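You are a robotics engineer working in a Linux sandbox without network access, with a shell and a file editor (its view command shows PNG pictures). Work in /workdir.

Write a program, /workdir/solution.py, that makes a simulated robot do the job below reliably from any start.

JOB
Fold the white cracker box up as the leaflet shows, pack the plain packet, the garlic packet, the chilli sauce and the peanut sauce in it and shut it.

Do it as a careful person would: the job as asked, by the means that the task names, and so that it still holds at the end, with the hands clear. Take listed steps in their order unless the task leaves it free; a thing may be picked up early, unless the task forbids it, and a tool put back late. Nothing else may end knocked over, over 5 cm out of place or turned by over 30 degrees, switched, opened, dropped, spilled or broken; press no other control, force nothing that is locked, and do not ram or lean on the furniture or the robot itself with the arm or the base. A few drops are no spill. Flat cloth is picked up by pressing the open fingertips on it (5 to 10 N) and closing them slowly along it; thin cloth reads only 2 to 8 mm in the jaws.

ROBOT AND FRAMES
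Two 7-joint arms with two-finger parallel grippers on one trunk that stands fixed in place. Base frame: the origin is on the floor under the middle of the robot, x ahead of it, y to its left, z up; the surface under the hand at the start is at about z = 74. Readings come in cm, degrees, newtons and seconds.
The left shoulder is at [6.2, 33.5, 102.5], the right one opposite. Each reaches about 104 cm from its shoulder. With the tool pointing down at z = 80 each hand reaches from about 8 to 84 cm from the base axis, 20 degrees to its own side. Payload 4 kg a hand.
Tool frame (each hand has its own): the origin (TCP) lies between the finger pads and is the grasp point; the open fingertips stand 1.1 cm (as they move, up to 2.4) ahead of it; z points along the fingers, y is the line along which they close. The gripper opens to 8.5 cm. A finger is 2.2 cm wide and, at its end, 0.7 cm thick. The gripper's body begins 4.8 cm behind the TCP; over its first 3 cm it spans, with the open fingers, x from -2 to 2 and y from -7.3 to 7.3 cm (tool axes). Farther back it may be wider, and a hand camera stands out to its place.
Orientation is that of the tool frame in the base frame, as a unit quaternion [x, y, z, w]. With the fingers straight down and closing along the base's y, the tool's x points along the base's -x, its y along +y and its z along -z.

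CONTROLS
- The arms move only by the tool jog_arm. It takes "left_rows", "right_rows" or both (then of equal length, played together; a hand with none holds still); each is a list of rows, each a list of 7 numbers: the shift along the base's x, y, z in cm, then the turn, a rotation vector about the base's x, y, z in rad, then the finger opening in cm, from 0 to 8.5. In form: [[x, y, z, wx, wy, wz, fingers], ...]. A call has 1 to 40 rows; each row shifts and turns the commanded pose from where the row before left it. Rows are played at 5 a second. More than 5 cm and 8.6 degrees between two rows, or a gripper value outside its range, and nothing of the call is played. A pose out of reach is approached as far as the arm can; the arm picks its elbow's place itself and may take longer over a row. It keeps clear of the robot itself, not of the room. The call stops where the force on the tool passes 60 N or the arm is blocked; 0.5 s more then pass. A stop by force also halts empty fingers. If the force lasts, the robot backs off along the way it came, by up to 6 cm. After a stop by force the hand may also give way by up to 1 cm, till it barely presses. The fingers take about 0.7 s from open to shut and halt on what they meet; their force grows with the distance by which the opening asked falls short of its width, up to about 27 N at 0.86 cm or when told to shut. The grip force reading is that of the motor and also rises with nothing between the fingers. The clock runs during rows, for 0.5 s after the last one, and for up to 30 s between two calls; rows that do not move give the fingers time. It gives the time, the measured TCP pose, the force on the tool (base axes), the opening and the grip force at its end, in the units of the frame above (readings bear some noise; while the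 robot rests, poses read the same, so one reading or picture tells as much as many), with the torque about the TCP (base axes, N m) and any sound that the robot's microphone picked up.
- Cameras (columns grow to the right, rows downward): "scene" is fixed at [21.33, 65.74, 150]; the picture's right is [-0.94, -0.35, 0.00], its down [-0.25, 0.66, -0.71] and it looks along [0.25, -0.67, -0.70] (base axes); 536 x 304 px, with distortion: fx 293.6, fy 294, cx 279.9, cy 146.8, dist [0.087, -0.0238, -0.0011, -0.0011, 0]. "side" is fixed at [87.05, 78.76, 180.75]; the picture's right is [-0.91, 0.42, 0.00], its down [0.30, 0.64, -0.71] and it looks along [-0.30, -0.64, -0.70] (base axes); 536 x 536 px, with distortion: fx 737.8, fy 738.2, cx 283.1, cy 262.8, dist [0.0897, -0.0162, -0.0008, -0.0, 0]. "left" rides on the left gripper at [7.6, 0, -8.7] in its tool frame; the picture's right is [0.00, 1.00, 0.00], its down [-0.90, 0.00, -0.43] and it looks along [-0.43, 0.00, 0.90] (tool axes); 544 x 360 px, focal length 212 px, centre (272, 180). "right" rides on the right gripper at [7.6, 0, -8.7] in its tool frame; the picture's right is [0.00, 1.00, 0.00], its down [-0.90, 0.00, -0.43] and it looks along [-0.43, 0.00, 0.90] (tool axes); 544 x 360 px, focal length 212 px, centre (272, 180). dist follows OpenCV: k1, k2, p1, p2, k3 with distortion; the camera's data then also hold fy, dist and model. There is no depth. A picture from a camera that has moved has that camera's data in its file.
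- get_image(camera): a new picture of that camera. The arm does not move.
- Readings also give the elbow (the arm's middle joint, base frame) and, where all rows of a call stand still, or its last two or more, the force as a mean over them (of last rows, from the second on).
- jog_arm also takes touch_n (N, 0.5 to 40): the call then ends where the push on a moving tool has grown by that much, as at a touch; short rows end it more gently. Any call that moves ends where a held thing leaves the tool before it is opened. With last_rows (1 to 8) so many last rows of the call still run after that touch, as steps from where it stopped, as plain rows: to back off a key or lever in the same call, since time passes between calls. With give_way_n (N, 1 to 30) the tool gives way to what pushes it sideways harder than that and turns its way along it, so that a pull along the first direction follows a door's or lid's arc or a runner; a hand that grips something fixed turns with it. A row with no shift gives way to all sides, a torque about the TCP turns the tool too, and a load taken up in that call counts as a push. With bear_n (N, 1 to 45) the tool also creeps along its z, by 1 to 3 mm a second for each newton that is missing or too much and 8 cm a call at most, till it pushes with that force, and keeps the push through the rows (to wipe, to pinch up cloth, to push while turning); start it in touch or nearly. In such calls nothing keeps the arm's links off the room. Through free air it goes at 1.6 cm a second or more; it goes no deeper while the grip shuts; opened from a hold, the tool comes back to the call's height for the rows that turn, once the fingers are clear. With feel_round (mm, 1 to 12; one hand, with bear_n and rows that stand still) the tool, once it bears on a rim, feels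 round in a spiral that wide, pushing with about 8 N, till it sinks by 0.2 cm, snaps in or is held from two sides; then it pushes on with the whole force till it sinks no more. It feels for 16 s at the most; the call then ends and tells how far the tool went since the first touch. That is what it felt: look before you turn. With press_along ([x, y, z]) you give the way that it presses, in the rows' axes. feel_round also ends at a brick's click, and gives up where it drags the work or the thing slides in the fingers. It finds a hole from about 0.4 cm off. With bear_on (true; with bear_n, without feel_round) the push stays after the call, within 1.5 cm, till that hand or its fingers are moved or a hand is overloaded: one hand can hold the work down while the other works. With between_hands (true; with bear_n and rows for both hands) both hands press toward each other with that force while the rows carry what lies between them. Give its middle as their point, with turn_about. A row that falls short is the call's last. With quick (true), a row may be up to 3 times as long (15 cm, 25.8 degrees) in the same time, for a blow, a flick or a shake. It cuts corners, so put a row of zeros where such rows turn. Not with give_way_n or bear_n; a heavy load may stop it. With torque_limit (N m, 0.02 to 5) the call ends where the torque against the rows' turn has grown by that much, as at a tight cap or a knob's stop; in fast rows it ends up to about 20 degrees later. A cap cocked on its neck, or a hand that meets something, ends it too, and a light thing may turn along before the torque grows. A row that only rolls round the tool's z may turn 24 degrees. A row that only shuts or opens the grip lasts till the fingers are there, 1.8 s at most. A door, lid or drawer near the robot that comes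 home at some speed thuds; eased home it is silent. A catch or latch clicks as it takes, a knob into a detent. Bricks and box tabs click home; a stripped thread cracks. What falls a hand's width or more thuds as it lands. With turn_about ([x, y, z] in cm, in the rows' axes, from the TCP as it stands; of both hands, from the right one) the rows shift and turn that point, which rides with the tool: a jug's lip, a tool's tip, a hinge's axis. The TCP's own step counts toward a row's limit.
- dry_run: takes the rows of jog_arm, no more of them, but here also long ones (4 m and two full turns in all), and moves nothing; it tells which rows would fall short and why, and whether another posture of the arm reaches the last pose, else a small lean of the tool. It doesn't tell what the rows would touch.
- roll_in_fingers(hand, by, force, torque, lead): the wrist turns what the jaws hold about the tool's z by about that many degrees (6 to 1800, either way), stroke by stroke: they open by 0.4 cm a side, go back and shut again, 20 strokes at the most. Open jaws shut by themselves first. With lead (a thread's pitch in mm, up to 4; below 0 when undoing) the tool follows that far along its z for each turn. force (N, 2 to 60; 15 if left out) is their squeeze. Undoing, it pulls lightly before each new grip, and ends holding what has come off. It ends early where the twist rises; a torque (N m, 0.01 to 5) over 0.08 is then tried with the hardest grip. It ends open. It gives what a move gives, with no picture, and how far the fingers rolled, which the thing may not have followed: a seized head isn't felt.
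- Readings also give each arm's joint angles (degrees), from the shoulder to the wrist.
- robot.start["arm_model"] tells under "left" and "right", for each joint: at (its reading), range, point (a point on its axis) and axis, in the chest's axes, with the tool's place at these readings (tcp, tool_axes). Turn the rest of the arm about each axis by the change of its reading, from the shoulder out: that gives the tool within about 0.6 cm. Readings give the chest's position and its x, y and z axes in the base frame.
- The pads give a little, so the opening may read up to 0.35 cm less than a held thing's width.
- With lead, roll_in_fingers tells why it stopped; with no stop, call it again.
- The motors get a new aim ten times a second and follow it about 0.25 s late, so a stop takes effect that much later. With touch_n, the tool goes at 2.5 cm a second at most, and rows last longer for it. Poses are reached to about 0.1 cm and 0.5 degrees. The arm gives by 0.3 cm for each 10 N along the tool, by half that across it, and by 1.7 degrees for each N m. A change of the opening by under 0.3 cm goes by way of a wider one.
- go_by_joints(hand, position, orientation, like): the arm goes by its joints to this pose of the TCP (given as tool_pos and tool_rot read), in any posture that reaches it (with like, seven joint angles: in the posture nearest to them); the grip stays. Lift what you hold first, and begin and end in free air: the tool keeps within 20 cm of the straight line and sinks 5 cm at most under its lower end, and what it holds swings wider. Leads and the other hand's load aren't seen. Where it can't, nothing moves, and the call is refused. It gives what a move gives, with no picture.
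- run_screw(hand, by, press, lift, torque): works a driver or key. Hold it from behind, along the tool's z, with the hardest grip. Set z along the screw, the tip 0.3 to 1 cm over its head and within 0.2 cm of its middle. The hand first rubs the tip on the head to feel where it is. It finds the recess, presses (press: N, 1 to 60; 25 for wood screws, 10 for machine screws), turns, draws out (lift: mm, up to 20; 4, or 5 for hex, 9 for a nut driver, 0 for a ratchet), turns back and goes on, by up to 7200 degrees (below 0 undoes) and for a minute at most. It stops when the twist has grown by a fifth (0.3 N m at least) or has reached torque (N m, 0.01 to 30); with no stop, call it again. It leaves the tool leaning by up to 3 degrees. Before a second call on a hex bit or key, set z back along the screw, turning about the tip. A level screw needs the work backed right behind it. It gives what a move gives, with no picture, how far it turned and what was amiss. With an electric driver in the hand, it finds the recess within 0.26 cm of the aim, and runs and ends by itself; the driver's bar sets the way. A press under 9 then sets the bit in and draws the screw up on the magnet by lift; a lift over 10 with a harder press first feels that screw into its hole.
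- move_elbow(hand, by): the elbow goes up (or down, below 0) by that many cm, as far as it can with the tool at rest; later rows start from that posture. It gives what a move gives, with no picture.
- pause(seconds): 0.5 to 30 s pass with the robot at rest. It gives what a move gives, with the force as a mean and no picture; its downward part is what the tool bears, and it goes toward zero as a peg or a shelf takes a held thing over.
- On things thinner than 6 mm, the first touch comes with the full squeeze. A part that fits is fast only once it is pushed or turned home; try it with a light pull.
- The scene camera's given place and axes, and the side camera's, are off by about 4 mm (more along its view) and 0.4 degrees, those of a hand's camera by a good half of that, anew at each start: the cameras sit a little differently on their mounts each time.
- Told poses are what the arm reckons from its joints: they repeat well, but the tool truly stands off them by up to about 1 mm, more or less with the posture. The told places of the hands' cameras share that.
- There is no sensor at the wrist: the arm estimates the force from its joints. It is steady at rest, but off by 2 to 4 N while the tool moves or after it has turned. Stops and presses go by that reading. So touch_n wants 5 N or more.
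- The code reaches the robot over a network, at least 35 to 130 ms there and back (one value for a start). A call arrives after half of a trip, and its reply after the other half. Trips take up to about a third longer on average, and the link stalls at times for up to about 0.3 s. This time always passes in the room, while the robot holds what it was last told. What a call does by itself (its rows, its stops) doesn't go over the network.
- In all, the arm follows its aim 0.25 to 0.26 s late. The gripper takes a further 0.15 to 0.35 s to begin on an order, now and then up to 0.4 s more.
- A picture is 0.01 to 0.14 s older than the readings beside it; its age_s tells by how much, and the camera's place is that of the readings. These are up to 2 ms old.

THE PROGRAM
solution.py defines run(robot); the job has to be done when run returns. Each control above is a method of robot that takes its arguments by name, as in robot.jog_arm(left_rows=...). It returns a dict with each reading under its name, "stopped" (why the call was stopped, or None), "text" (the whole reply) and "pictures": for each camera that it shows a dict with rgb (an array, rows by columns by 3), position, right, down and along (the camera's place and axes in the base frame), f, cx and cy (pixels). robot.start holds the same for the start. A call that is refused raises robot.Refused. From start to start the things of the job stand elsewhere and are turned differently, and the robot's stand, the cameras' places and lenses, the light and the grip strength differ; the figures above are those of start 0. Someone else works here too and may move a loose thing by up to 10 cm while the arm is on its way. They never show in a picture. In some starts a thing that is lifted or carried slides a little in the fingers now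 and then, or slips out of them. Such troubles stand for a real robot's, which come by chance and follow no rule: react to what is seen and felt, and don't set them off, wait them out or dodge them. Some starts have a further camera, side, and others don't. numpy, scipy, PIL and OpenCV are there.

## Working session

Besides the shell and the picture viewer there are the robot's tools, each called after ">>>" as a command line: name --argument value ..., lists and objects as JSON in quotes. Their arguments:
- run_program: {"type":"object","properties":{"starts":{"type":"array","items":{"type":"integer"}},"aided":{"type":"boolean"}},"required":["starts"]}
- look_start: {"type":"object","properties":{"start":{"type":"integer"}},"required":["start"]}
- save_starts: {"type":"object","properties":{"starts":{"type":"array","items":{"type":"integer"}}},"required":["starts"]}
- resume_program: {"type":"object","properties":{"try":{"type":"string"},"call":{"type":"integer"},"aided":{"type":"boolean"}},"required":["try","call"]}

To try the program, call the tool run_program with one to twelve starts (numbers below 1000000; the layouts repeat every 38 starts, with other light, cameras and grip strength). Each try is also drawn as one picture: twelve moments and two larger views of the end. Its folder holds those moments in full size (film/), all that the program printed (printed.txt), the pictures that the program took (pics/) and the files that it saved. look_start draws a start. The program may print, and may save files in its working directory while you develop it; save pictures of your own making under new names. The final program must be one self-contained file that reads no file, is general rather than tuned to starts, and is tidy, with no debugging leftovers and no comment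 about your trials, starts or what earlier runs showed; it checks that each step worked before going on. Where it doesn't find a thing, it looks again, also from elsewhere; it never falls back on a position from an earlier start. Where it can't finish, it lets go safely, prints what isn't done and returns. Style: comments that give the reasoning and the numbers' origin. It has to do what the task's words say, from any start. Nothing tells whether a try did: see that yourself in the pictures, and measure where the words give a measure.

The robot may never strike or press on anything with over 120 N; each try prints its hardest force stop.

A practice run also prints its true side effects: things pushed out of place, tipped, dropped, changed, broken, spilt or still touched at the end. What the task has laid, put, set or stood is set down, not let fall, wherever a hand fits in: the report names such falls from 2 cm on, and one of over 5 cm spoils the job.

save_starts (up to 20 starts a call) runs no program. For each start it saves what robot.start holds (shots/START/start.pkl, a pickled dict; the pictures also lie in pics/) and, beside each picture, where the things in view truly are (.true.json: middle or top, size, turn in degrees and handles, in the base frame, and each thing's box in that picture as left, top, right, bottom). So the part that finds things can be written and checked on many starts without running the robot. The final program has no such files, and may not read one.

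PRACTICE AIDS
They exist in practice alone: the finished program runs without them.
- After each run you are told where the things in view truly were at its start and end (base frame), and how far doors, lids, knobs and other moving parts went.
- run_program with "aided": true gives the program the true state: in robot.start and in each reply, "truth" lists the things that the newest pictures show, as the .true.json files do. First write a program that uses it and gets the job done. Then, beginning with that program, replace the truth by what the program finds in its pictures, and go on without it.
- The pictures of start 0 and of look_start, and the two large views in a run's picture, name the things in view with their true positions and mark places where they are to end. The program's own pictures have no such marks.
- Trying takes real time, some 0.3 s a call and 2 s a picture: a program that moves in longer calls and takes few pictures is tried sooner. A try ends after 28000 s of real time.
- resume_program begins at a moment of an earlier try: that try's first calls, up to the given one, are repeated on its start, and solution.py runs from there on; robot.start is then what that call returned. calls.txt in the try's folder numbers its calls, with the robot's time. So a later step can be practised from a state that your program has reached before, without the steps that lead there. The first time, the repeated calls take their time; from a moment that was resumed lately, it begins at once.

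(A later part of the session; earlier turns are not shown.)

>>> resume_program --try "106_start2462" --call 105 --aided true

```text
start 2462: the program ran to its end; ended at 220 s after 5 calls; force stops 0; side effects: none; picture: runs/107_start2462/film.png
truly, at the start (base frame, cm): white cracker box middle [45.7, -0.4, 74.1], turned 3.0 degrees; plain packet middle [33.5, -27.4, 75.7], turned 96.0 degrees; white cracker box inside top [45.7, -0.2, 74.3], turned 3.0 degrees; garlic packet middle [52.8, -41.5, 75.7], turned -48.0 degrees; chilli sauce middle [62.3, -30.4, 75.7], turned 153.0 degrees; peanut sauce middle [46.5, -30.2, 75.7], turned -31.0 degrees; white cracker box left side middle [33.7, -1.0, 74.1], turned to 0.0 degrees (shut 90.0, open 0.0); white cracker box left back ear middle [33.1, 9.5, 74.1], turned to 0.0 degrees (shut 90.0, open 0.0); white cracker box back wall middle [45.1, 10.2, 74.1], turned to -0.0 degrees (shut 90.0, open 0.0); white cracker box left front ear middle [34.3, -11.8, 74.1], turned to -0.0 degrees (shut 90.0, open 0.0); white cracker box front wall middle [46.3, -10.9, 74.1], turned to -0.0 degrees (shut 90.0, open 0.0); white cracker box left lid wing middle [33.5, 19.9, 74.1], turned to 0.0 degrees (shut 90.0, open 0.0); white cracker box inner wall middle [46.6, -16.4, 74.1], turned to 0.0 degrees (shut 90.0, open 0.0); white cracker box lid middle [44.6, 20.2, 74.1], turned to 0.0 degrees (shut 90.0, open 0.0); white cracker box wall top middle [46.5, -13.7, 74.1], turned to -0.0 degrees (shut 90.0, open 0.0); white cracker box right side middle [57.8, 0.3, 74.1], turned to 0.0 degrees (shut 90.0, open 0.0)
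truly, at the end (base frame, cm): white cracker box middle [42.8, -2.0, 74.1], turned -7.0 degrees; plain packet middle [33.5, -27.4, 75.7], turned 96.0 degrees; white cracker box inside top [42.8, -1.8, 74.3], turned -7.0 degrees; garlic packet middle [52.8, -41.5, 75.7], turned -48.0 degrees; chilli sauce middle [62.3, -30.4, 75.7], turned 153.0 degrees; peanut sauce middle [46.5, -30.2, 75.7], turned -31.0 degrees; white cracker box front wall middle [41.5, -12.5, 74.2], turned to 0.0 degrees (shut 90.0, open 0.0); white cracker box wall top middle [41.1, -15.2, 74.2], turned to -0.0 degrees (shut 90.0, open 0.0); white cracker box left side middle [33.1, -0.8, 76.6], turned to 86.1 degrees (shut 90.0, open 0.0); white cracker box right side middle [52.5, -3.2, 76.6], turned to 86.5 degrees (shut 90.0, open 0.0); white cracker box inner wall middle [40.8, -17.9, 74.2], turned to -0.0 degrees (shut 90.0, open 0.0); white cracker box left front ear middle [29.9, -10.4, 76.4], turned to -42.9 degrees (shut 90.0, open 0.0); white cracker box right front ear middle [53.2, -13.4, 76.4], turned to -42.8 degrees (shut 90.0, open 0.0); white cracker box left back ear middle [36.7, 6.6, 76.7], turned to 90.8 degrees (shut 90.0, open 0.0); white cracker box right back ear middle [50.9, 4.9, 76.7], turned to 88.3 degrees (shut 90.0, open 0.0); white cracker box back wall middle [44.1, 8.5, 74.2], turned to 0.0 degrees (shut 90.0, open 0.0)
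truly, parts that move: white cracker box left side turns from 90 (shut) to 0 (open) degrees: 0 at the start, 0 to 161.4 on the way, 86.1 at the end; white cracker box left back ear turns from 90 (shut) to 0 (open) degrees: 0 at the start, -78.9 to 157.1 on the way, 90.8 at the end; white cracker box back wall turns from 90 (shut) to 0 (open) degrees: -0 at the start, -0.1 to 0.3 on the way, 0 at the end; white cracker box left front ear turns from 90 (shut) to 0 (open) degrees: -0 at the start, -78.9 to -0 on the way, -42.9 at the end; white cracker box front wall turns from 90 (shut) to 0 (open) degrees: -0 at the start, -0 to 0.1 on the way, 0 at the end; white cracker box left lid wing turns from 90 (shut) to 0 (open) degrees: 0 at the start, 0 to 0.1 on the way, 0.1 at the end; white cracker box inner wall turns from 90 (shut) to 0 (open) degrees: 0 at the start, 0 to 0 on the way, -0 at the end; white cracker box lid turns from 90 (shut) to 0 (open) degrees: 0 at the start, 0 to 0 on the way, -0 at the end
```

```bash
cd /workdir; cat runs/107*/log.txt | cut -c1-220
```

```text
start r(-0.1,-3.0,0.8) F(-1,-3,43) elbow [38.01, -40.1, 128.91] q [-11.  52. -42. 123. -91.  -4. -19.] t 213.6
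  TEXT 106 right hand out of reach, approached as far as the arm can: row 1
  reply None []
3 r(-0.1,-3.1,0.8) F(-1,-3,44) elbow [37.91, -39.81, 129.1] q [-11.  51. -42. 123. -91.  -3. -20.] t 214.6
  TEXT 107 right hand out of reach, approached as far as the arm can: row 1
  reply None []
3 r(-0.1,-3.1,0.8) F(-1,-3,44) elbow [37.51, -38.71, 129.8] q [ -9.  50. -39. 124. -91.  -0. -20.] t 216.0
  TEXT 108 right hand out of reach, approached as far as the arm can: row 1
  reply None []
3 r(-0.1,-3.1,0.8) F(-1,-3,44) elbow [37.69, -39.2, 129.49] q [-10.  51. -40. 124. -91.  -1. -20.] t 217.2
released r(0.0,-3.6,4.0) F(-2,-3,1) elbow [31.51, -30.7, 135.9] q [  6.  38. -16. 123. -69.  18. -49.] t 218.6
[42.06 -6.56 80.01] [42.06 -6.58 80.1 ]
  TEXT 110 right hand out of reach, approached as far as the arm can: row 1
again r(-0.0,-3.6,4.0) F(-2,-3,2) elbow [29.7, -25.59, 136.39] q [ 18.  36.   1. 124. -78.  28. -42.] t 220.0
```

```bash
cd /workdir && ls && wc -l src/*.py && md5sum final_a.py solution.py && cat build
```

```text
__pycache__
build
dev
dv
fallback_069.py
final_a.py
lg
mk
pics
pv
runs
shots
solution.py
src
src_v1
src_v2
src_v3
src_v4
src_v5
src_v6
start0
tools
view
    72 src/00_head.py
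    74 src/10_model.py
   314 src/20_vision.py
    83 src/24_table.py
   207 src/26_goods.py
   238 src/30_arms.py
   354 src/40_bench.py
   397 src/50_fold.py
   324 src/60_pack.py
    46 src/90_run.py
  2109 total
c8a6cbe9ba9c4d27df1328a3938d5ec8  final_a.py
f0b85262990114e4576e05a6b2aee2ab  solution.py
#!/bin/bash
cd /workdir; if [ $# = 0 ]; then cat src/*.py > solution.py; else cat src/*.py dv/dbg.py "${@/#/dv/}" dv/zz.py > solution.py; fi; python3 -m py_compile solution.py
```

```bash
cd /workdir && ls runs | tail -30 && ls tools
```

```text
101_start2626
102_start2421
102_start2462
102_start2503
102_start2544
102_start2585
102_start2626
103_start2421
103_start2462
103_start2544
103_start2626
104_start2662
104_start2703
104_start2744
104_start2785
104_start2825
104_start2866
104_start2907
104_start2933
104_start2974
104_start3016
104_start3057
104_start3079
105_start2421
105_start2503
105_start2585
105_start2626
106_start2462
106_start2544
107_start2462
avg.py
dr.sh
elbow.py
elbow2.py
fitik.py
ikfit.py
kmock.py
lint.py
mock.py
mosaic.py
rep.py
rollcost.py
slips.py
sm.py
src.py
t1.py
t10.py
t11.py
t12.py
t13.py
t14.py
t15.py
t16.py
t17.py
t18.py
t19.py
t2.py
t20.py
t21.py
t22.py
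t23.py
t24.py
t25.py
t26.py
t27.py
t28.py
t29.py
t3.py
t30.py
t4.py
t5.py
t6.py
t7.py
t8.py
t9.py
top.py
truth.py
```

```bash
cd /workdir && cat src/00_head.py src/10_model.py src/30_arms.py
```

```text
"""Fold the cracker box, pack the four goods in it and shut it.

Lengths are cm, angles degrees, forces newtons. Most places are given in the box's
frame: the origin lies on the table under the middle of the box's floor, y points to
the lid, z up, and x to the side that is farther from the robot.
"""
import re
from itertools import product
from operator import itemgetter
from typing import NamedTuple

import cv2
import numpy as np
from scipy.optimize import least_squares
from scipy.spatial import cKDTree
from scipy.spatial.transform import Rotation as Rot

EX, EY, UP = np.eye(3)
DOWN = -UP
TABLE_Z = 74.0      # height of the surface under the hands, as the job states it
ATTEMPTS = 5        # at any one step
HANDS = ('left', 'right')
OTHER = {'left': 'right', 'right': 'left'}


class Trouble(Exception):
    """A step did not work and could not be put right."""


def vec(*parts):
    return np.array(parts, float)


def unit(v):
    return np.asarray(v, float) / np.linalg.norm(v)


def cs(angle):
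    return np.cos(np.radians(angle)), np.sin(np.radians(angle))


def wrap(angle, period=360.0):
    return (angle + period / 2) % period - period / 2


def turn(axis, angle):
    return Rot.from_rotvec(unit(axis) * np.radians(angle))


def tool(fingers, camera):
    """Orientation with the fingers along one direction and the camera towards another."""
    z = unit(fingers)
    x = unit(camera - z * (camera @ z))
    return Rot.from_matrix(np.column_stack([x, np.cross(z, x), z]))


class Frame:
    """A place and a heading on the table."""

    def __init__(self, x, y, yaw):
        self.pose = vec(x, y, yaw)
        self.origin = vec(x, y, TABLE_Z)
        self.yaw = yaw
        self.rot = turn(UP, yaw)

    def world(self, points):
        return self.origin + self.rot.apply(points)

    def local(self, points):
        return (np.asarray(points) - self.origin) @ self.rot.as_matrix()


# ---------------------------------------------------------------------------------------
# The blank. Its measures were read off pictures of the flat card.
# ---------------------------------------------------------------------------------------

CARD = 0.3          # thickness; the creases lie at half of it
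SIDE_X, SIDE_LEN = 9.65, 4.85
EAR_Y = 7.8
FRONT_Y, TOP_Y, INNER_Y, TABS_Y = -8.15, -12.97, -13.64, -18.35
BACK_Y, LID_Y, FLAP_Y, FLAP_LEN = 8.17, 12.98, 28.23, 4.05
WING_X, WING_LEN = 9.19, 4.05
TAB_X = 5.3
WALL_TOP = 5.1      # height of the folded walls
NEAR, FAR = -1, 1   # the sign of x on the two sides of the box


def _strip(y0, half0, y1, half1):
    return [(-half0, y0), (half0, y0), (half1, y1), (-half1, y1)]


def _panels():
    """name: (parent, point on the crease, direction away from it, convex outline)"""
    panels = {
        'floor': (None, None, None, _strip(FRONT_Y, SIDE_X, BACK_Y, SIDE_X)),
        'front': ('floor', EY * FRONT_Y, -EY, _strip(TOP_Y, 9.6, FRONT_Y, 9.6)),
        'top': ('front', EY * TOP_Y, -EY, _strip(INNER_Y, 9.45, TOP_Y, 9.45)),
        'inner': ('top', EY * INNER_Y, -EY, _strip(TABS_Y, 9.1, INNER_Y, 9.4)),
        'back': ('floor', EY * BACK_Y, EY, _strip(BACK_Y, 9.6, LID_Y, 9.6)),
        'lid': ('back', EY * LID_Y, EY, _strip(LID_Y, 9.25, FLAP_Y, 9.25)),
        'flap': ('lid', EY * FLAP_Y, EY, _strip(FLAP_Y, 8.8, FLAP_Y + FLAP_LEN, 7.6)),
    }
    for s in (NEAR, FAR):
        def mirrored(points):
            return [(s * x, y) for x, y in points]
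        edge = SIDE_X + SIDE_LEN
        panels['side', s] = ('floor', EX * s * SIDE_X, EX * s, mirrored(
            [(SIDE_X, -EAR_Y), (edge, -EAR_Y), (edge, EAR_Y), (SIDE_X, EAR_Y)]))
        panels['front ear', s] = (('side', s), -EY * EAR_Y, -EY, mirrored(
            [(9.9, -EAR_Y), (14.3, -EAR_Y), (14.3, -11.9), (13.3, -13.85), (9.9, -13.85)]))
        panels['back ear', s] = (('side', s), EY * EAR_Y, EY, mirrored(
            [(9.9, EAR_Y), (14.3, EAR_Y), (14.3, 11.35), (13.3, 13.35), (9.9, 13.35)]))
        panels['tab', s] = ('inner', None, None, mirrored(
            [(3.7, TABS_Y), (6.9, TABS_Y), (6.7, TABS_Y - 0.28), (3.9, TABS_Y - 0.28)]))
        panels['wing', s] = ('lid', EX * s * WING_X, EX * s, mirrored(
            [(WING_X, 13.4), (10.4, 13.9), (11.2, 14.6), (12.5, 16.4), (13.24, 17.9),
             (13.24, 26.1), (WING_X, 27.6)]))
    return panels


PANELS = _panels()


def card_faces(frame, angles):
    """Both faces of every panel in the base frame, for the given crease angles."""
    moved, faces = {None: (frame.rot.as_matrix(), frame.origin)}, {}
    for name, (parent, crease, outward, outline) in PANELS.items():
        rot, shift = moved[parent]
        if angles.get(name):
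            fold = turn(np.cross(outward, UP), angles[name]).as_matrix()
            pivot = crease + UP * CARD / 2
            rot, shift = rot @ fold, shift + rot @ (pivot - fold @ pivot)
        moved[name] = rot, shift
        flat = np.array([[(x, y, z) for x, y in outline] for z in (0.0, CARD)])
        faces[name] = flat @ rot.T + shift
    return faces


def lid_point(back, lid, along, inside=0.0):
    """(y, z) of a point of the lid, so far from its crease and so far off its inner face."""
    (c1, s1), (c2, s2) = cs(back), cs(back + lid)
    wall = LID_Y - BACK_Y
    return (BACK_Y + wall * c1 + along * c2 - inside * s2,
            CARD / 2 + wall * s1 + along * s2 + inside * c2)




# ---------------------------------------------------------------------------------------
# Moving.
# ---------------------------------------------------------------------------------------

FINGER_HALF = 1.1       # half the width of a finger, along the tool's x
FINGER_BACK = 0.75      # thickness of a fingertip, along the tool's y
WRIST_LENGTH = 31.0     # from the wrist's centre to the TCP, by the arm's model
LINK_RADIUS = 7.0       # as the arm looks in pictures


def tips_ahead(opening):
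    """How far the fingertips stand ahead of the TCP.

    They swing on links 5.7 long, between the job's 2.4 when shut and 1.1 when open.
    """
    return 2.4 + 5.715 * (np.sqrt(1 - (opening / 11.43 - 0.103) ** 2) - 0.9947)


class Pose:
    def __init__(self, position, rot, opening=0.0):
        self.position, self.rot, self.opening = np.asarray(position, float), rot, opening

    def moved(self, by=(0, 0, 0), opening=None):
        return Pose(self.position + by, self.rot, self.opening if opening is None else opening)


class Chain:
    """Kinematics of one arm; joint angles in radians."""

    def __init__(self, start, hand):
        model, chest = start['arm_model'][hand], np.array(start['chest position'])
        axes = np.array(start['chest axes'])
        self.zero, self.limit = np.radians(model['at']), np.radians(model['range'])
        self.points = np.array(model['point']) @ axes + chest
        self.axes = np.array([unit(a) for a in model['axis']]) @ axes
        self.tcp = np.array(model['tcp']) @ axes + chest
        self.tool = Rot.from_matrix((np.array(model['tool_axes']) @ axes).T).as_matrix()
        self.shoulder = self.points[1]

    def forward(self, q):
        rot, shift, points, axes = np.eye(3), np.zeros(3), [], []
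        steps = Rot.from_rotvec(self.axes * (q - self.zero)[:, None]).as_matrix()
        for point, axis, step in zip(self.points, self.axes, steps):
            points.append(rot @ point + shift)
            axes.append(rot @ axis)
            rot, shift = rot @ step, shift + rot @ (point - step @ point)
        return rot @ self.tcp + shift, rot @ self.tool, np.array(points), np.array(axes)

    def solve(self, pose, swivel):
        """Joint angles for a pose, elbow up, with the upper arm turned by `swivel`; or None."""
        goal = pose.rot.as_matrix()
        wrist = pose.position - WRIST_LENGTH * goal[:, 2] - self.shoulder
        heading = np.arctan2(wrist[1], wrist[0]) * self.axes[0, 2]
        q = vec(heading, 0.5, 0, 1.4, 0, 1.2, 0)
        _, rot, _, axes = self.forward(q)
        q[6] = np.arctan2(np.cross(rot[:, 0], goal[:, 0]) @ axes[6], rot[:, 0] @ goal[:, 0])
        q = self.approach(q, pose, swivel)
        return None if q is None or np.sin(q[5]) < 0 else wrap(q, 2 * np.pi)

    def approach(self, q, pose, swivel=None):
        """Go to a pose by the least joint motion, as the robot does with rows; or None."""
        goal, count = pose.rot.as_matrix(), 6 if swivel is None else 7
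        for _ in range(40):
            tcp, rot, points, axes = self.forward(q)
            miss = np.r_[(pose.position - tcp) / 30, Rot.from_matrix(goal @ rot.T).as_rotvec(),
                         (swivel or 0.0) - q[2]][:count]
            if np.abs(miss).max() < 2e-3:
                return q
            jacobian = np.vstack([np.cross(axes, tcp - points).T / 30, axes.T, np.eye(7)[2]])
            jacobian = jacobian[:count]
            step = jacobian.T @ np.linalg.solve(jacobian @ jacobian.T + 1e-4 * np.eye(count), miss)
            q = q + step * min(1, 0.3 / np.abs(step).max())
        return None

    def body(self, q):
        """Points along the upper arm, the forearm and the wrist."""
        tcp, rot, points, _ = self.forward(q)
        knots = [points[1], points[3], points[5], tcp - 14 * rot[:, 2]]
        return np.concatenate([np.linspace(a, b, 8)[1:] for a, b in zip(knots, knots[1:])])

    def stretch(self, pose):
        return np.linalg.norm(pose.position - pose.rot.apply(UP) * WRIST_LENGTH - self.shoulder)


class Arms:
    """The robot, with the commanded poses that its relative rows add up to."""

    def __init__(self, robot):
        self.robot, self.state = robot, dict(robot.start)
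        self.chain = {hand: Chain(robot.start, hand) for hand in HANDS}
        self.aim = {hand: self.pose(hand) for hand in HANDS}
        self.mount = {hand: np.zeros(6) for hand in HANDS}
        self.wall = None    # a frame whose x runs along the wall at the table's right end
        self.heard = ''
        self.carrying = None    # the name of the thing in the fingers

    def pose(self, hand):
        return Pose(self.state[hand + '_tool_pos'], Rot.from_quat(self.state[hand + '_tool_rot']),
                    float(np.clip(self.state[hand + '_opening'], 0, 8.5)))

    def force(self, hand):
        return np.array(self.state[hand + '_wrist_force'], float)

    def holds(self, hand):
        return self.pose(hand).opening > self.aim[hand].opening + 0.15

    def joints(self, hand):
        return np.radians(self.state[hand + '_joint angles'])

    def call(self, name, **arguments):
        try:
            reply = getattr(self.robot, name)(**arguments)
        except self.robot.Refused as refusal:
            raise Trouble(f'{name} was refused: {refusal}') from None
        self.state.update(reply)
        self.heard += ''.join(line for line in reply['text'].splitlines()
                              if line.startswith('heard'))
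        return reply

    def view(self, camera):
        return self.as_view(camera, self.call('get_image', camera=camera)['pictures'][camera])

    def as_view(self, camera, picture):
        if camera in HANDS:
            return View(camera, picture, self.pose(camera).opening, self.mount[camera])
        return View(camera, picture)

    def wait(self, seconds):
        self.call('pause', seconds=seconds)

    def sync(self, hand):
        self.aim[hand] = self.pose(hand).moved(opening=self.aim[hand].opening)

    def jog(self, hand, *path, step=3.5, swing=8.0, still=0, **options):
        """Follow a path of poses; a stop that was not asked for raises Trouble.

        `step` and `swing` are the most that a row does; the robot allows 5 and 8.6.
        """
        other = OTHER[hand]
        rows, ends, last, kept = [], [], self.aim[hand], self.aim[other]
        for pose in path:
            shift, spin = pose.position - last.position, (pose.rot * last.rot.inv()).as_rotvec()
            count = int(max(np.linalg.norm(shift) / step, np.degrees(np.linalg.norm(spin)) / swing)
                        - 1e-6) + 1
            for opening in np.linspace(last.opening, pose.opening, count + 1)[1:]:
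                rows.append([*map(float, np.r_[shift, spin] / count), float(opening)])
            ends.append(len(rows))
            last = pose
        rows += [[0.0] * 6 + [float(last.opening)]] * (still + (not rows))
        for first in range(0, len(rows), 40):
            stopped = self.call('jog_arm', **{hand + '_rows': rows[first:first + 40]},
                                **options)['stopped']
            if stopped:
                break
        self.aim[hand] = last
        # A stop sets the commanded poses of both hands to the measured ones.
        for synced in HANDS if stopped else [hand] * bool(options):
            self.sync(synced)
        lost = re.search(r'row (\d+).*left the tool', stopped or '')
        if lost and not self.carrying:
            # Card that slides out of a pinch is no loss: lean on the box again and go on.
            self.jog(other, kept, step=0.4)
            rest = [pose for pose, end in zip(path, ends) if end >= first + int(lost[1])]
            return self.jog(hand, *rest, step=step, swing=swing, still=still, **options)
        if lost or (stopped and 'touch_n' not in options):
            raise Trouble(f'a move of the {hand} hand ended early: {stopped}')
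        return stopped

    def press(self, hand, force, direction, *path, still=0, **options):
        self.jog(hand, *path, still=still, bear_n=force,
                 press_along=[float(d) for d in direction], **options)

    def leave(self, hand, by, **options):
        """Move out of a contact. The commanded pose lies up to 2 deeper than the measured one."""
        self.sync(hand)
        self.jog(hand, self.aim[hand].moved(by), **options)
        self.sync(hand)

    def posture(self, hand, goal, then=()):
        """(cost, joint angles) for a pose, best clear of limits, wall and the other arm.

        The poses `then`, to which rows will lead on from there, count as well.
        """
        chain, other = self.chain[hand], OTHER[hand]
        other_body = self.chain[other].body(self.joints(other))[5:]

        def cost(q):
            # Margins for what rows add later: 20 at the joints, 8 between the arms, 9 at the wall.
            room = np.degrees(np.minimum(q - chain.limit[:, 0], chain.limit[:, 1] - q))
            body = chain.body(q)
            apart = np.linalg.norm(body[:, None] - other_body, axis=2).min(1)
            total = ((np.clip(20 - room, 0, None) ** 2).sum() / 100 + 100 * (room.min() < 1)
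                     + (np.clip(2 * LINK_RADIUS + 8 - apart, 0, None) ** 2).sum() / 100)
            # With the wrist nearly straight, a small move of the hand swings the elbow about.
            total += max(0, 28 - np.degrees(q[5])) ** 2 / 40
            if self.wall:
                gap = self.wall.local(body)[:, 1].min()
                total += max(0, LINK_RADIUS + 9 - gap) ** 2 / 10
            return total
        best, least = None, np.inf
        for swivel in np.radians(np.arange(-60, 61, 12)):
            q = chain.solve(goal, swivel)
            if q is None or cost(q) >= 100:
                continue
            total = abs(swivel) + 0.5 * abs(swivel - self.joints(hand)[2]) + cost(q)
            for later in (chain.approach(q, pose) for pose in then):
                total += 20 if later is None else cost(later)
            if total < least:
                best, least = q, total
        return least, best

    def travel(self, hand, goal, then=()):
        """Rise and go through free air to a pose, by the joints if the posture has to change."""
        rise = min(goal.position[2], TABLE_Z + 22) - self.aim[hand].position[2]
        if rise > 4:
            self.jog(hand, self.aim[hand].moved(UP * rise))
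        _, q = self.posture(hand, goal, then)
        if q is None:
            raise Trouble(f'the {hand} hand cannot reach its place')
        change = np.abs(q - self.joints(hand))
        if change[2] > 0.22 or change.max() > 0.9:
            try:
                stopped = self.call('go_by_joints', hand=hand, position=goal.position.tolist(),
                                    orientation=goal.rot.as_quat().tolist(),
                                    like=np.degrees(q).tolist())['stopped']
            except Trouble:
                stopped = None      # refused: nothing has moved, and rows may still get there
            self.sync(hand)
            if stopped:
                raise Trouble(f'a move of the {hand} hand ended early: {stopped}')
        for _ in range(2):
            self.jog(hand, goal)
            if np.linalg.norm(self.pose(hand).position - goal.position) < 1:
                return
            self.sync(hand)
        raise Trouble(f'the {hand} hand fell short of its place')
```

```bash
cd /workdir && cat src/40_bench.py
```

```text
# ---------------------------------------------------------------------------------------
# Working on the box.
# ---------------------------------------------------------------------------------------

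EASY_STRETCH = 68.0     # from the shoulder to the wrist's centre, of the 73 that an arm has
MOST_GIVE = 3.1         # an arm that is held some 3.5 off its aim counts as blocked
STIFFNESS = vec(14, 14, 20)     # N per cm by which the arm gives, as measured against the table


def upright(camera):
    return tool(DOWN, camera)


class Bench:
    """The arms and what is known of the box, with the moves that all steps share.

    As a rule the right hand works at the box's front and packs, and the left one works at the
    lid. A `remote` box lies so far to the left that the right hand reaches only its nearest end.
    Then the left hand does most of the work, and turns the box to have it on its own side.
    """

    def __init__(self, robot):
        self.arms, self.table = Arms(robot), Table()
        self.frame, self.angles = None, {}
        self.springy = set()    # creases whose angles are measured anew at every look
        self.remote = False
        self.fore, self.aft, self.packer = 'right', 'left', 'right'
        self.holding = None
        self.attempt = 0        # how often the present step has failed
        self.goods = {}         # name: (x, y, heading) where it was last seen on the table
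        self.taken_at = None    # where the thing in the fingers was picked up
        self.fallen = {}        # name: the point on the table near which it was lost in a mishap

    def at(self, point, rot, opening=0.0, offset=(0, 0, 0), frame=None):
        """The pose that puts the fingertips, plus an offset in tool axes, at a point."""
        frame = frame or self.frame
        rot = frame.rot * rot
        return Pose(frame.world(point) - rot.apply(offset + UP * tips_ahead(opening)), rot, opening)

    def side(self, hand):
        """The sign of y on which a hand stays."""
        return 1 if hand == self.aft else -1

    def leaning(self, hand, angle, point=None):
        """The hand leans back to its own side, camera first, and so leaves room for the other.
        To reach a far point it leans more, and towards its shoulder."""
        chain, own = self.arms.chain[hand], EY * self.side(hand)
        home = unit(self.frame.local(chain.shoulder) * (1, 1, 0))
        for share in np.linspace(0, 1, 6):
            c, s = cs(angle + 8 * share)
            rot = tool(-s * unit(own + share * (home - own)) - c * UP, own)
            if point is None or chain.stretch(self.at(point, rot)) < EASY_STRETCH + 1:
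                break
        return rot

    def tip(self, hand):
        pose = self.arms.pose(hand)
        return self.frame.local(pose.position + pose.rot.apply(UP * tips_ahead(pose.opening)))

    def press(self, hand, force, direction, *path, **options):
        self.arms.press(hand, force, self.frame.rot.apply(direction), *path, **options)

    def leave(self, hand, by, **options):
        self.arms.leave(hand, self.frame.rot.apply(by), **options)

    def station(self, hand, point, rot, opening=0.0, then=(), frame=None):
        """Go to a place high over the table, or as near to it as the arm easily gets."""
        arms, goal = self.arms, self.at(point, rot, opening, frame=frame)
        other, side = OTHER[hand], self.side(hand)
        y = self.frame.local(goal.position)[1]
        crowded = side * (y - self.tip(other)[1]) < 17
        stretched_across = self.remote and other == self.fore == 'right'
        if (crowded or stretched_across) and other != self.holding:
            self.park(other, 21 - side * y)
        inward = unit((arms.chain[hand].shoulder - goal.position) * (1, 1, 0))
        while arms.chain[hand].stretch(goal) > EASY_STRETCH:
            goal = goal.moved(inward)
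        wrist = goal.position - goal.rot.apply(UP) * WRIST_LENGTH
        goal = goal.moved(arms.wall.rot.apply(EY) * max(0, 19 - arms.wall.local(wrist)[1]))
        arms.travel(hand, goal, then)

    def park(self, hand, aside=0.0):
        """Move a hand out of the way: to its own side of the box, or back from a remote one."""
        arms, side, aim = self.arms, self.side(hand), self.arms.aim[hand]
        camera = aim.rot.apply(EX)
        if self.remote and hand == 'right':
            x, y, _ = arms.chain[hand].shoulder + 50 * arms.wall.rot.apply(unit((1, 0.2, 0)))
            if np.linalg.norm(aim.position[:2] - (x, y)) > 8:
                arms.travel(hand, Pose((x, y, TABLE_Z + 24), upright(camera), aim.opening))
        else:
            self.station(hand, (-3, side * max(aside, 18 + 2 * side), 22),
                         upright(self.frame.rot.inv().apply(camera)), aim.opening)

    def fit(self, view):
        """Update the box's pose from a view; search for it if it is not where it was."""
        # A short reach keeps the fit off a neighbouring edge, a long one follows a small shift.
        frame, angles, matched, seen = max(
            (fit_box([view], self.frame, self.angles, self.springy, reaches=reaches)
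             for reaches in ((12, 6, 3, 3), (4, 3, 3))), key=lambda fit: fit[2])
        if matched < 0.6 * seen:
            start, _ = search_box(view, self.frame, self.angles, np.arange(-30, 31, 3.0), 13)
            other = fit_box([view], start, self.angles, self.springy, reaches=(16, 10, 6, 3, 3))
            if other[2] > matched + 10 and other[2] * seen > 1.2 * matched * other[3]:
                frame, angles, matched, seen = other
        # The other hand and its shadow may hide much of the rim; 30 samples are 20 of its length.
        good = matched >= max(30, 0.35 * seen)
        if good:
            self.frame, self.angles = frame, angles
        return good

    def look(self, hand, *creases):
        """Find the box, from elsewhere if need be, and measure the creases just worked on."""
        home = self.arms.aim[hand]
        for shift in ((0, 0, 0), (-4, 4 * self.side(hand), 6), (-8, 0, 12)):
            if any(shift):
                self.arms.jog(hand, home.moved(self.frame.rot.apply(shift)))
            view = self.arms.view(hand)
            if self.fit(view):
                break
        else:
            raise Trouble('the box is not to be seen')
        for name in creases:
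            self.angles[name] = crease_angle(view, self.frame, self.angles, self.table.wood(), name)
            self.springy.add(name)
        if creases:
            self.fit(view)
        return view

    def survey(self):
        """Find the blank and the table, and set the hand cameras' mounts right."""
        arms = self.arms
        views = [arms.as_view(*item) for item in arms.robot.start['pictures'].items()]
        for _ in range(3):
            finds = [search_box(view, Frame(45, 0, 0), {}, np.arange(-90, 90, 3.0), 100)
                     for view in views]
            self.frame, score = max(finds, key=lambda found: found[1])
            if score > 0.45:
                break
            for hand in HANDS:
                arms.jog(hand, arms.aim[hand].moved((2, 5 * self.side(hand) + 3, 4)))
            views = [arms.view(camera) for camera in arms.robot.start['pictures']]
        else:
            raise Trouble('the blank is not to be seen')
        self.map_table(views)
        square = Frame(*self.frame.origin[:2], self.table.frame.yaw)
        # Leaning by 30 gains about 15 of reach over the easy 68.
        self.remote = arms.chain['right'].stretch(self.at((0, 0, 0), upright(EX))) > 82
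        if self.remote:
            self.packer = 'left'
        else:
            # The right hand starts close to the wall, where a change of posture would swing it.
            self.station('left', (-3, 22, 30), upright(-EX), 8.5, frame=square)
            arms.jog('right', Pose((42, -20, TABLE_Z + 30), arms.aim['right'].rot, 8.5))
        # Seen with the camera on two different sides, a mount's error and the blank's pose
        # can be told apart.
        views = []
        from_afar = [self.leaning('right', 30, (0, 0, 0))]
        for hand, y, rots in (('left', 8, map(upright, (-EY, -EX))),
                              ('right', -3, from_afar if self.remote else map(upright, (-EY, EX)))):
            for rot in rots:
                self.station(hand, (-1, y, 29), rot, 8.5, frame=square)
                views.append(arms.view(hand))
            if hand == 'left':
                self.map_table(views)
                lid = self.table.frame.local(self.frame.world(EY * FLAP_Y))
                self.station(hand, (19, lid[1], 29), upright(-EX), 8.5, frame=self.table.frame)
                racks = arms.view(hand)
        if not self.fit(views[-1]):
            self.look('right')
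        # Were the blank moved meanwhile, the earlier views would not show it at its place.
        same = [view for view in views + [racks]
                if np.abs(fit_box([view], self.frame, {})[0].pose - self.frame.pose).max() < 1.2]
        self.frame = fit_box(same, self.frame, {}, calibrate=True)[0]
        self.table.add(racks, self.frame, over_racks=True)
        self.map_table(views[2:] + [arms.view('scene')])
        self.map_table(self.seek(PACKETS + CUPS))

    def map_table(self, views):
        for view in views:
            self.table.add(view, self.frame)
        self.table.find_borders(self.frame)
        self.arms.wall = self.table.frame

    def goods_in(self, view, around, span, base=0.0):
        return find_goods(view, self.table.colour[view.hand], around, span, base)

    def seek(self, names):
        """Look over the table's right part from one place after another till all are seen."""
        hand, views, missing = self.packer, [], set(names)
        # The camera looks 25 back at the fingers; with these leaning ahead it sees farther out.
        for x, y, lean in ((22, 22, 10), (38, 22, 24), (14, 22, 0), (34, 42, 24), (16, 50, 10)):
            self.station(hand, (x, y, 29), turn(-EY, lean) * upright(EX), 8.5,
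                         frame=self.table.frame)
            views.append(self.arms.view(hand))
            found = self.goods_in(views[-1], self.arms.pose(hand).position, 34)
            self.goods.update((name, found[name]) for name in missing & set(found))
            missing -= set(found)
            if not missing:
                break
        return views

    def hold(self, hand, x, y, against=(0, 0, 0)):
        """Pin the card with one fingertip and look with the other hand.

        Friction is about 0.3 on either face, so it takes 42 N, braced against the push, to bear
        the 21 N that lift an edge.
        """
        side = self.side(hand)
        for _ in range(3):
            rot = self.leaning(hand, 30, (x, y, 1))
            self.release()
            if np.linalg.norm(self.tip(hand) - (x, y, 3)) > 5:
                self.station(hand, (x - 1, y + 9 * side, 18), rot,
                             then=[self.at((x, y, 1), rot)])
                self.look(hand)
            self.pin(hand, 42 * DOWN + 9.5 * np.asarray(against),
                     self.at((x, y + 2 * side, 5.5), rot), self.at((x, y, 1.25), rot))
            self.look(OTHER[hand])
            if np.linalg.norm(self.tip(hand) - (x, y, 0.85)) < 2:
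                return
        raise Trouble('the box does not stay under the holding finger')

    def pin(self, hand, push, *path):
        """Go down a path that ends 0.4 above the card, and lean on it by the arm's own spring.
        Unlike a regulated push, that also holds sideways."""
        arms, push = self.arms, self.frame.rot.apply(push)
        arms.jog(hand, *path, still=2)
        self.holding, idle = hand, arms.force(hand)
        shift = 0.4 * DOWN + 0.6 * push / STIFFNESS
        for _ in range(5):
            arms.jog(hand, arms.aim[hand].moved(shift), step=0.4, still=2)
            borne = idle - arms.force(hand)
            # A stretched arm is so soft that it has to make do with a share of the force.
            spare = MOST_GIVE - np.linalg.norm(arms.pose(hand).position - arms.aim[hand].position)
            share = min(1, (borne[2] - spare * STIFFNESS[2]) / push[2])
            lack = share * push - borne
            shift = lack / STIFFNESS
            if np.linalg.norm(lack) < 2.5:
                break
        if abs(lack[2]) > 8 or share < 0.5:
            raise Trouble('the box could not be held down')

    def release(self):
        if self.holding:
            self.arms.jog(self.holding, self.arms.aim[self.holding].moved(UP * 5))
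            self.holding = None

    def let_go(self):
        """Open the fingers just clear of what they carry, and draw them off it."""
        arms, pose = self.arms, self.arms.pose(self.packer)
        arms.carrying = None
        arms.jog(self.packer, arms.aim[self.packer].moved(opening=pose.opening + 0.9), still=4)
        arms.leave(self.packer, pose.rot.apply(DOWN) * 7)

    def give_up_load(self):
        """Set a carried thing down where the hand is, or note where it has slipped out."""
        arms, hand = self.arms, self.packer
        place = self.fallen[arms.carrying] = arms.pose(hand).position * (1, 1, 0)
        if arms.holds(hand):
            arms.jog(hand, arms.aim[hand].moved(DOWN * (self.tip(hand)[2] - 1)),
                     step=0.5, touch_n=6)
        else:
            # A loss is told some 0.7 s late, and in that time the hand goes on by up to 9.
            back = self.taken_at * (1, 1, 0) - place
            self.fallen[arms.carrying] = place + back * 6 / max(6, np.linalg.norm(back))
        self.let_go()

    def back_off(self):
        """After a mishap: set down what is carried, let go and lift both hands clear."""
        arms = self.arms
        for hand in sorted(HANDS, key=lambda hand: hand == self.holding):
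            try:
                if hand == self.holding:
                    self.release()
                arms.sync(hand)
                if hand == self.packer and arms.carrying:
                    self.give_up_load()
                elif arms.holds(hand):
                    arms.jog(hand, arms.aim[hand].moved(
                        opening=min(8.5, arms.pose(hand).opening + 1.2)), still=3)
                rise = 16 - self.tip(hand)[2]
                if rise > 0:
                    back = arms.aim[hand].moved(arms.aim[hand].rot.apply(DOWN) * min(rise, 4))
                    arms.jog(hand, back, back.moved(UP * max(0, rise - 4)))
                arms.sync(hand)
            except Trouble:
                pass    # the other hand is still to be freed
        self.holding = None

    def best_place(self, spots, reaches, borne, heading, from_wall=0.0):
        """The pose for the box, at about a heading, that leaves room at the spots (x, y, room)
        where fingers will go, has the wrists' places (hand, x, y) neither too far from the
        shoulder nor too near, and keeps the points `borne` (x, y) on the table."""
        room = self.table.room([outline(*item) for item in self.goods.items()])
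        table = self.table.frame
        rim = self.frame.local(rim_points(card_faces(self.frame, self.angles))[0, ::3])
        spots, (hands, *targets) = np.array(spots, float), zip(*reaches)
        shoulders = np.array([self.arms.chain[hand].shoulder[:2] for hand in hands])
        shifts = np.stack(np.meshgrid(*[np.arange(-16, 16.1)] * 2), -1).reshape(-1, 1, 2)

        def places(points, yaw, share=1.0):
            rot = turn(UP, self.frame.yaw + share * (yaw - self.frame.yaw)).as_matrix()[:2, :2]
            return self.frame.origin[:2] + share * shifts + points[:, :2] @ rot.T

        def on_table(points):
            return (points - table.origin[:2]) @ table.rot.as_matrix()[:2, :2]

        def lack(have, want):
            return (np.clip(want - have, 0, None) ** 2).sum(1)
        best, least = None, np.inf
        for yaw in [self.frame.yaw, *(heading + np.arange(-20, 21, 4))]:
            support = on_table(places(np.array(borne), yaw))[..., 0]
            shares = np.linspace(0, 1, max(4, int(abs(yaw - self.frame.yaw) / 12)))[1:]
            reach = np.linalg.norm(places(np.array(targets).T, yaw) - shoulders, axis=2)
            cost = (sum(lack(room(places(rim, yaw, share)).min(1)[:, None], 1.0) * 20
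                        for share in shares)
                    + 2 * lack(room(places(spots, yaw)), spots[:, 2]) + 2 * lack(support, 1.5)
                    + lack(-reach, -64) / 15 + 5 * lack(-reach, -70)
                    + lack(reach, 33) / 10 + 5 * lack(reach, 28)
                    + lack(on_table(places(np.zeros((1, 2)), yaw))[..., 1], from_wall) / 10
                    + ((yaw - heading) / 10) ** 2 + np.linalg.norm(shifts[:, 0], axis=1) / 10)
            if yaw == self.frame.yaw:
                cost[len(cost) // 2] -= 1.5     # staying saves a grip
            if cost.min() < least:
                best = Frame(*(self.frame.origin[:2] + shifts[cost.argmin(), 0]), yaw)
                least = cost.min()
        return best

    def drag(self, hand, spot, camera, goal):
        """Slide the box to a pose by one of its walls, or as near to it as it comes."""
        arms, rot = self.arms, upright(camera)
        lookout = vec(spot[0] / 2, spot[1] / 2, 22)
        for _ in range(3):
            if (np.abs(goal.pose - self.frame.pose) < (1.5, 1.5, 3)).all():
                return
            self.release()
            self.park(OTHER[hand])
            self.station(hand, lookout, rot, then=[self.at(spot, rot, frame=f)
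                                                   for f in (self.frame, goal)])
            self.look(hand)
            arms.jog(hand, self.at(spot + UP * 6, rot, 3.5), self.at(spot, rot, 3.5))
            arms.jog(hand, self.at(spot, rot), still=3)
            way = [Frame(*pose) for pose in np.linspace(self.frame.pose, goal.pose, 6)[1:]]
            try:
                arms.jog(hand, *(self.at(spot + UP * 0.1, rot, frame=f) for f in way),
                         step=1.2, swing=3)
            except Trouble:
                pass    # the look below tells how far the box came
            self.frame = goal
            arms.jog(hand, arms.aim[hand].moved(opening=3.5), still=3)
            arms.jog(hand, arms.aim[hand].moved(UP * 7), self.at(lookout, rot))
            self.look(hand)
```

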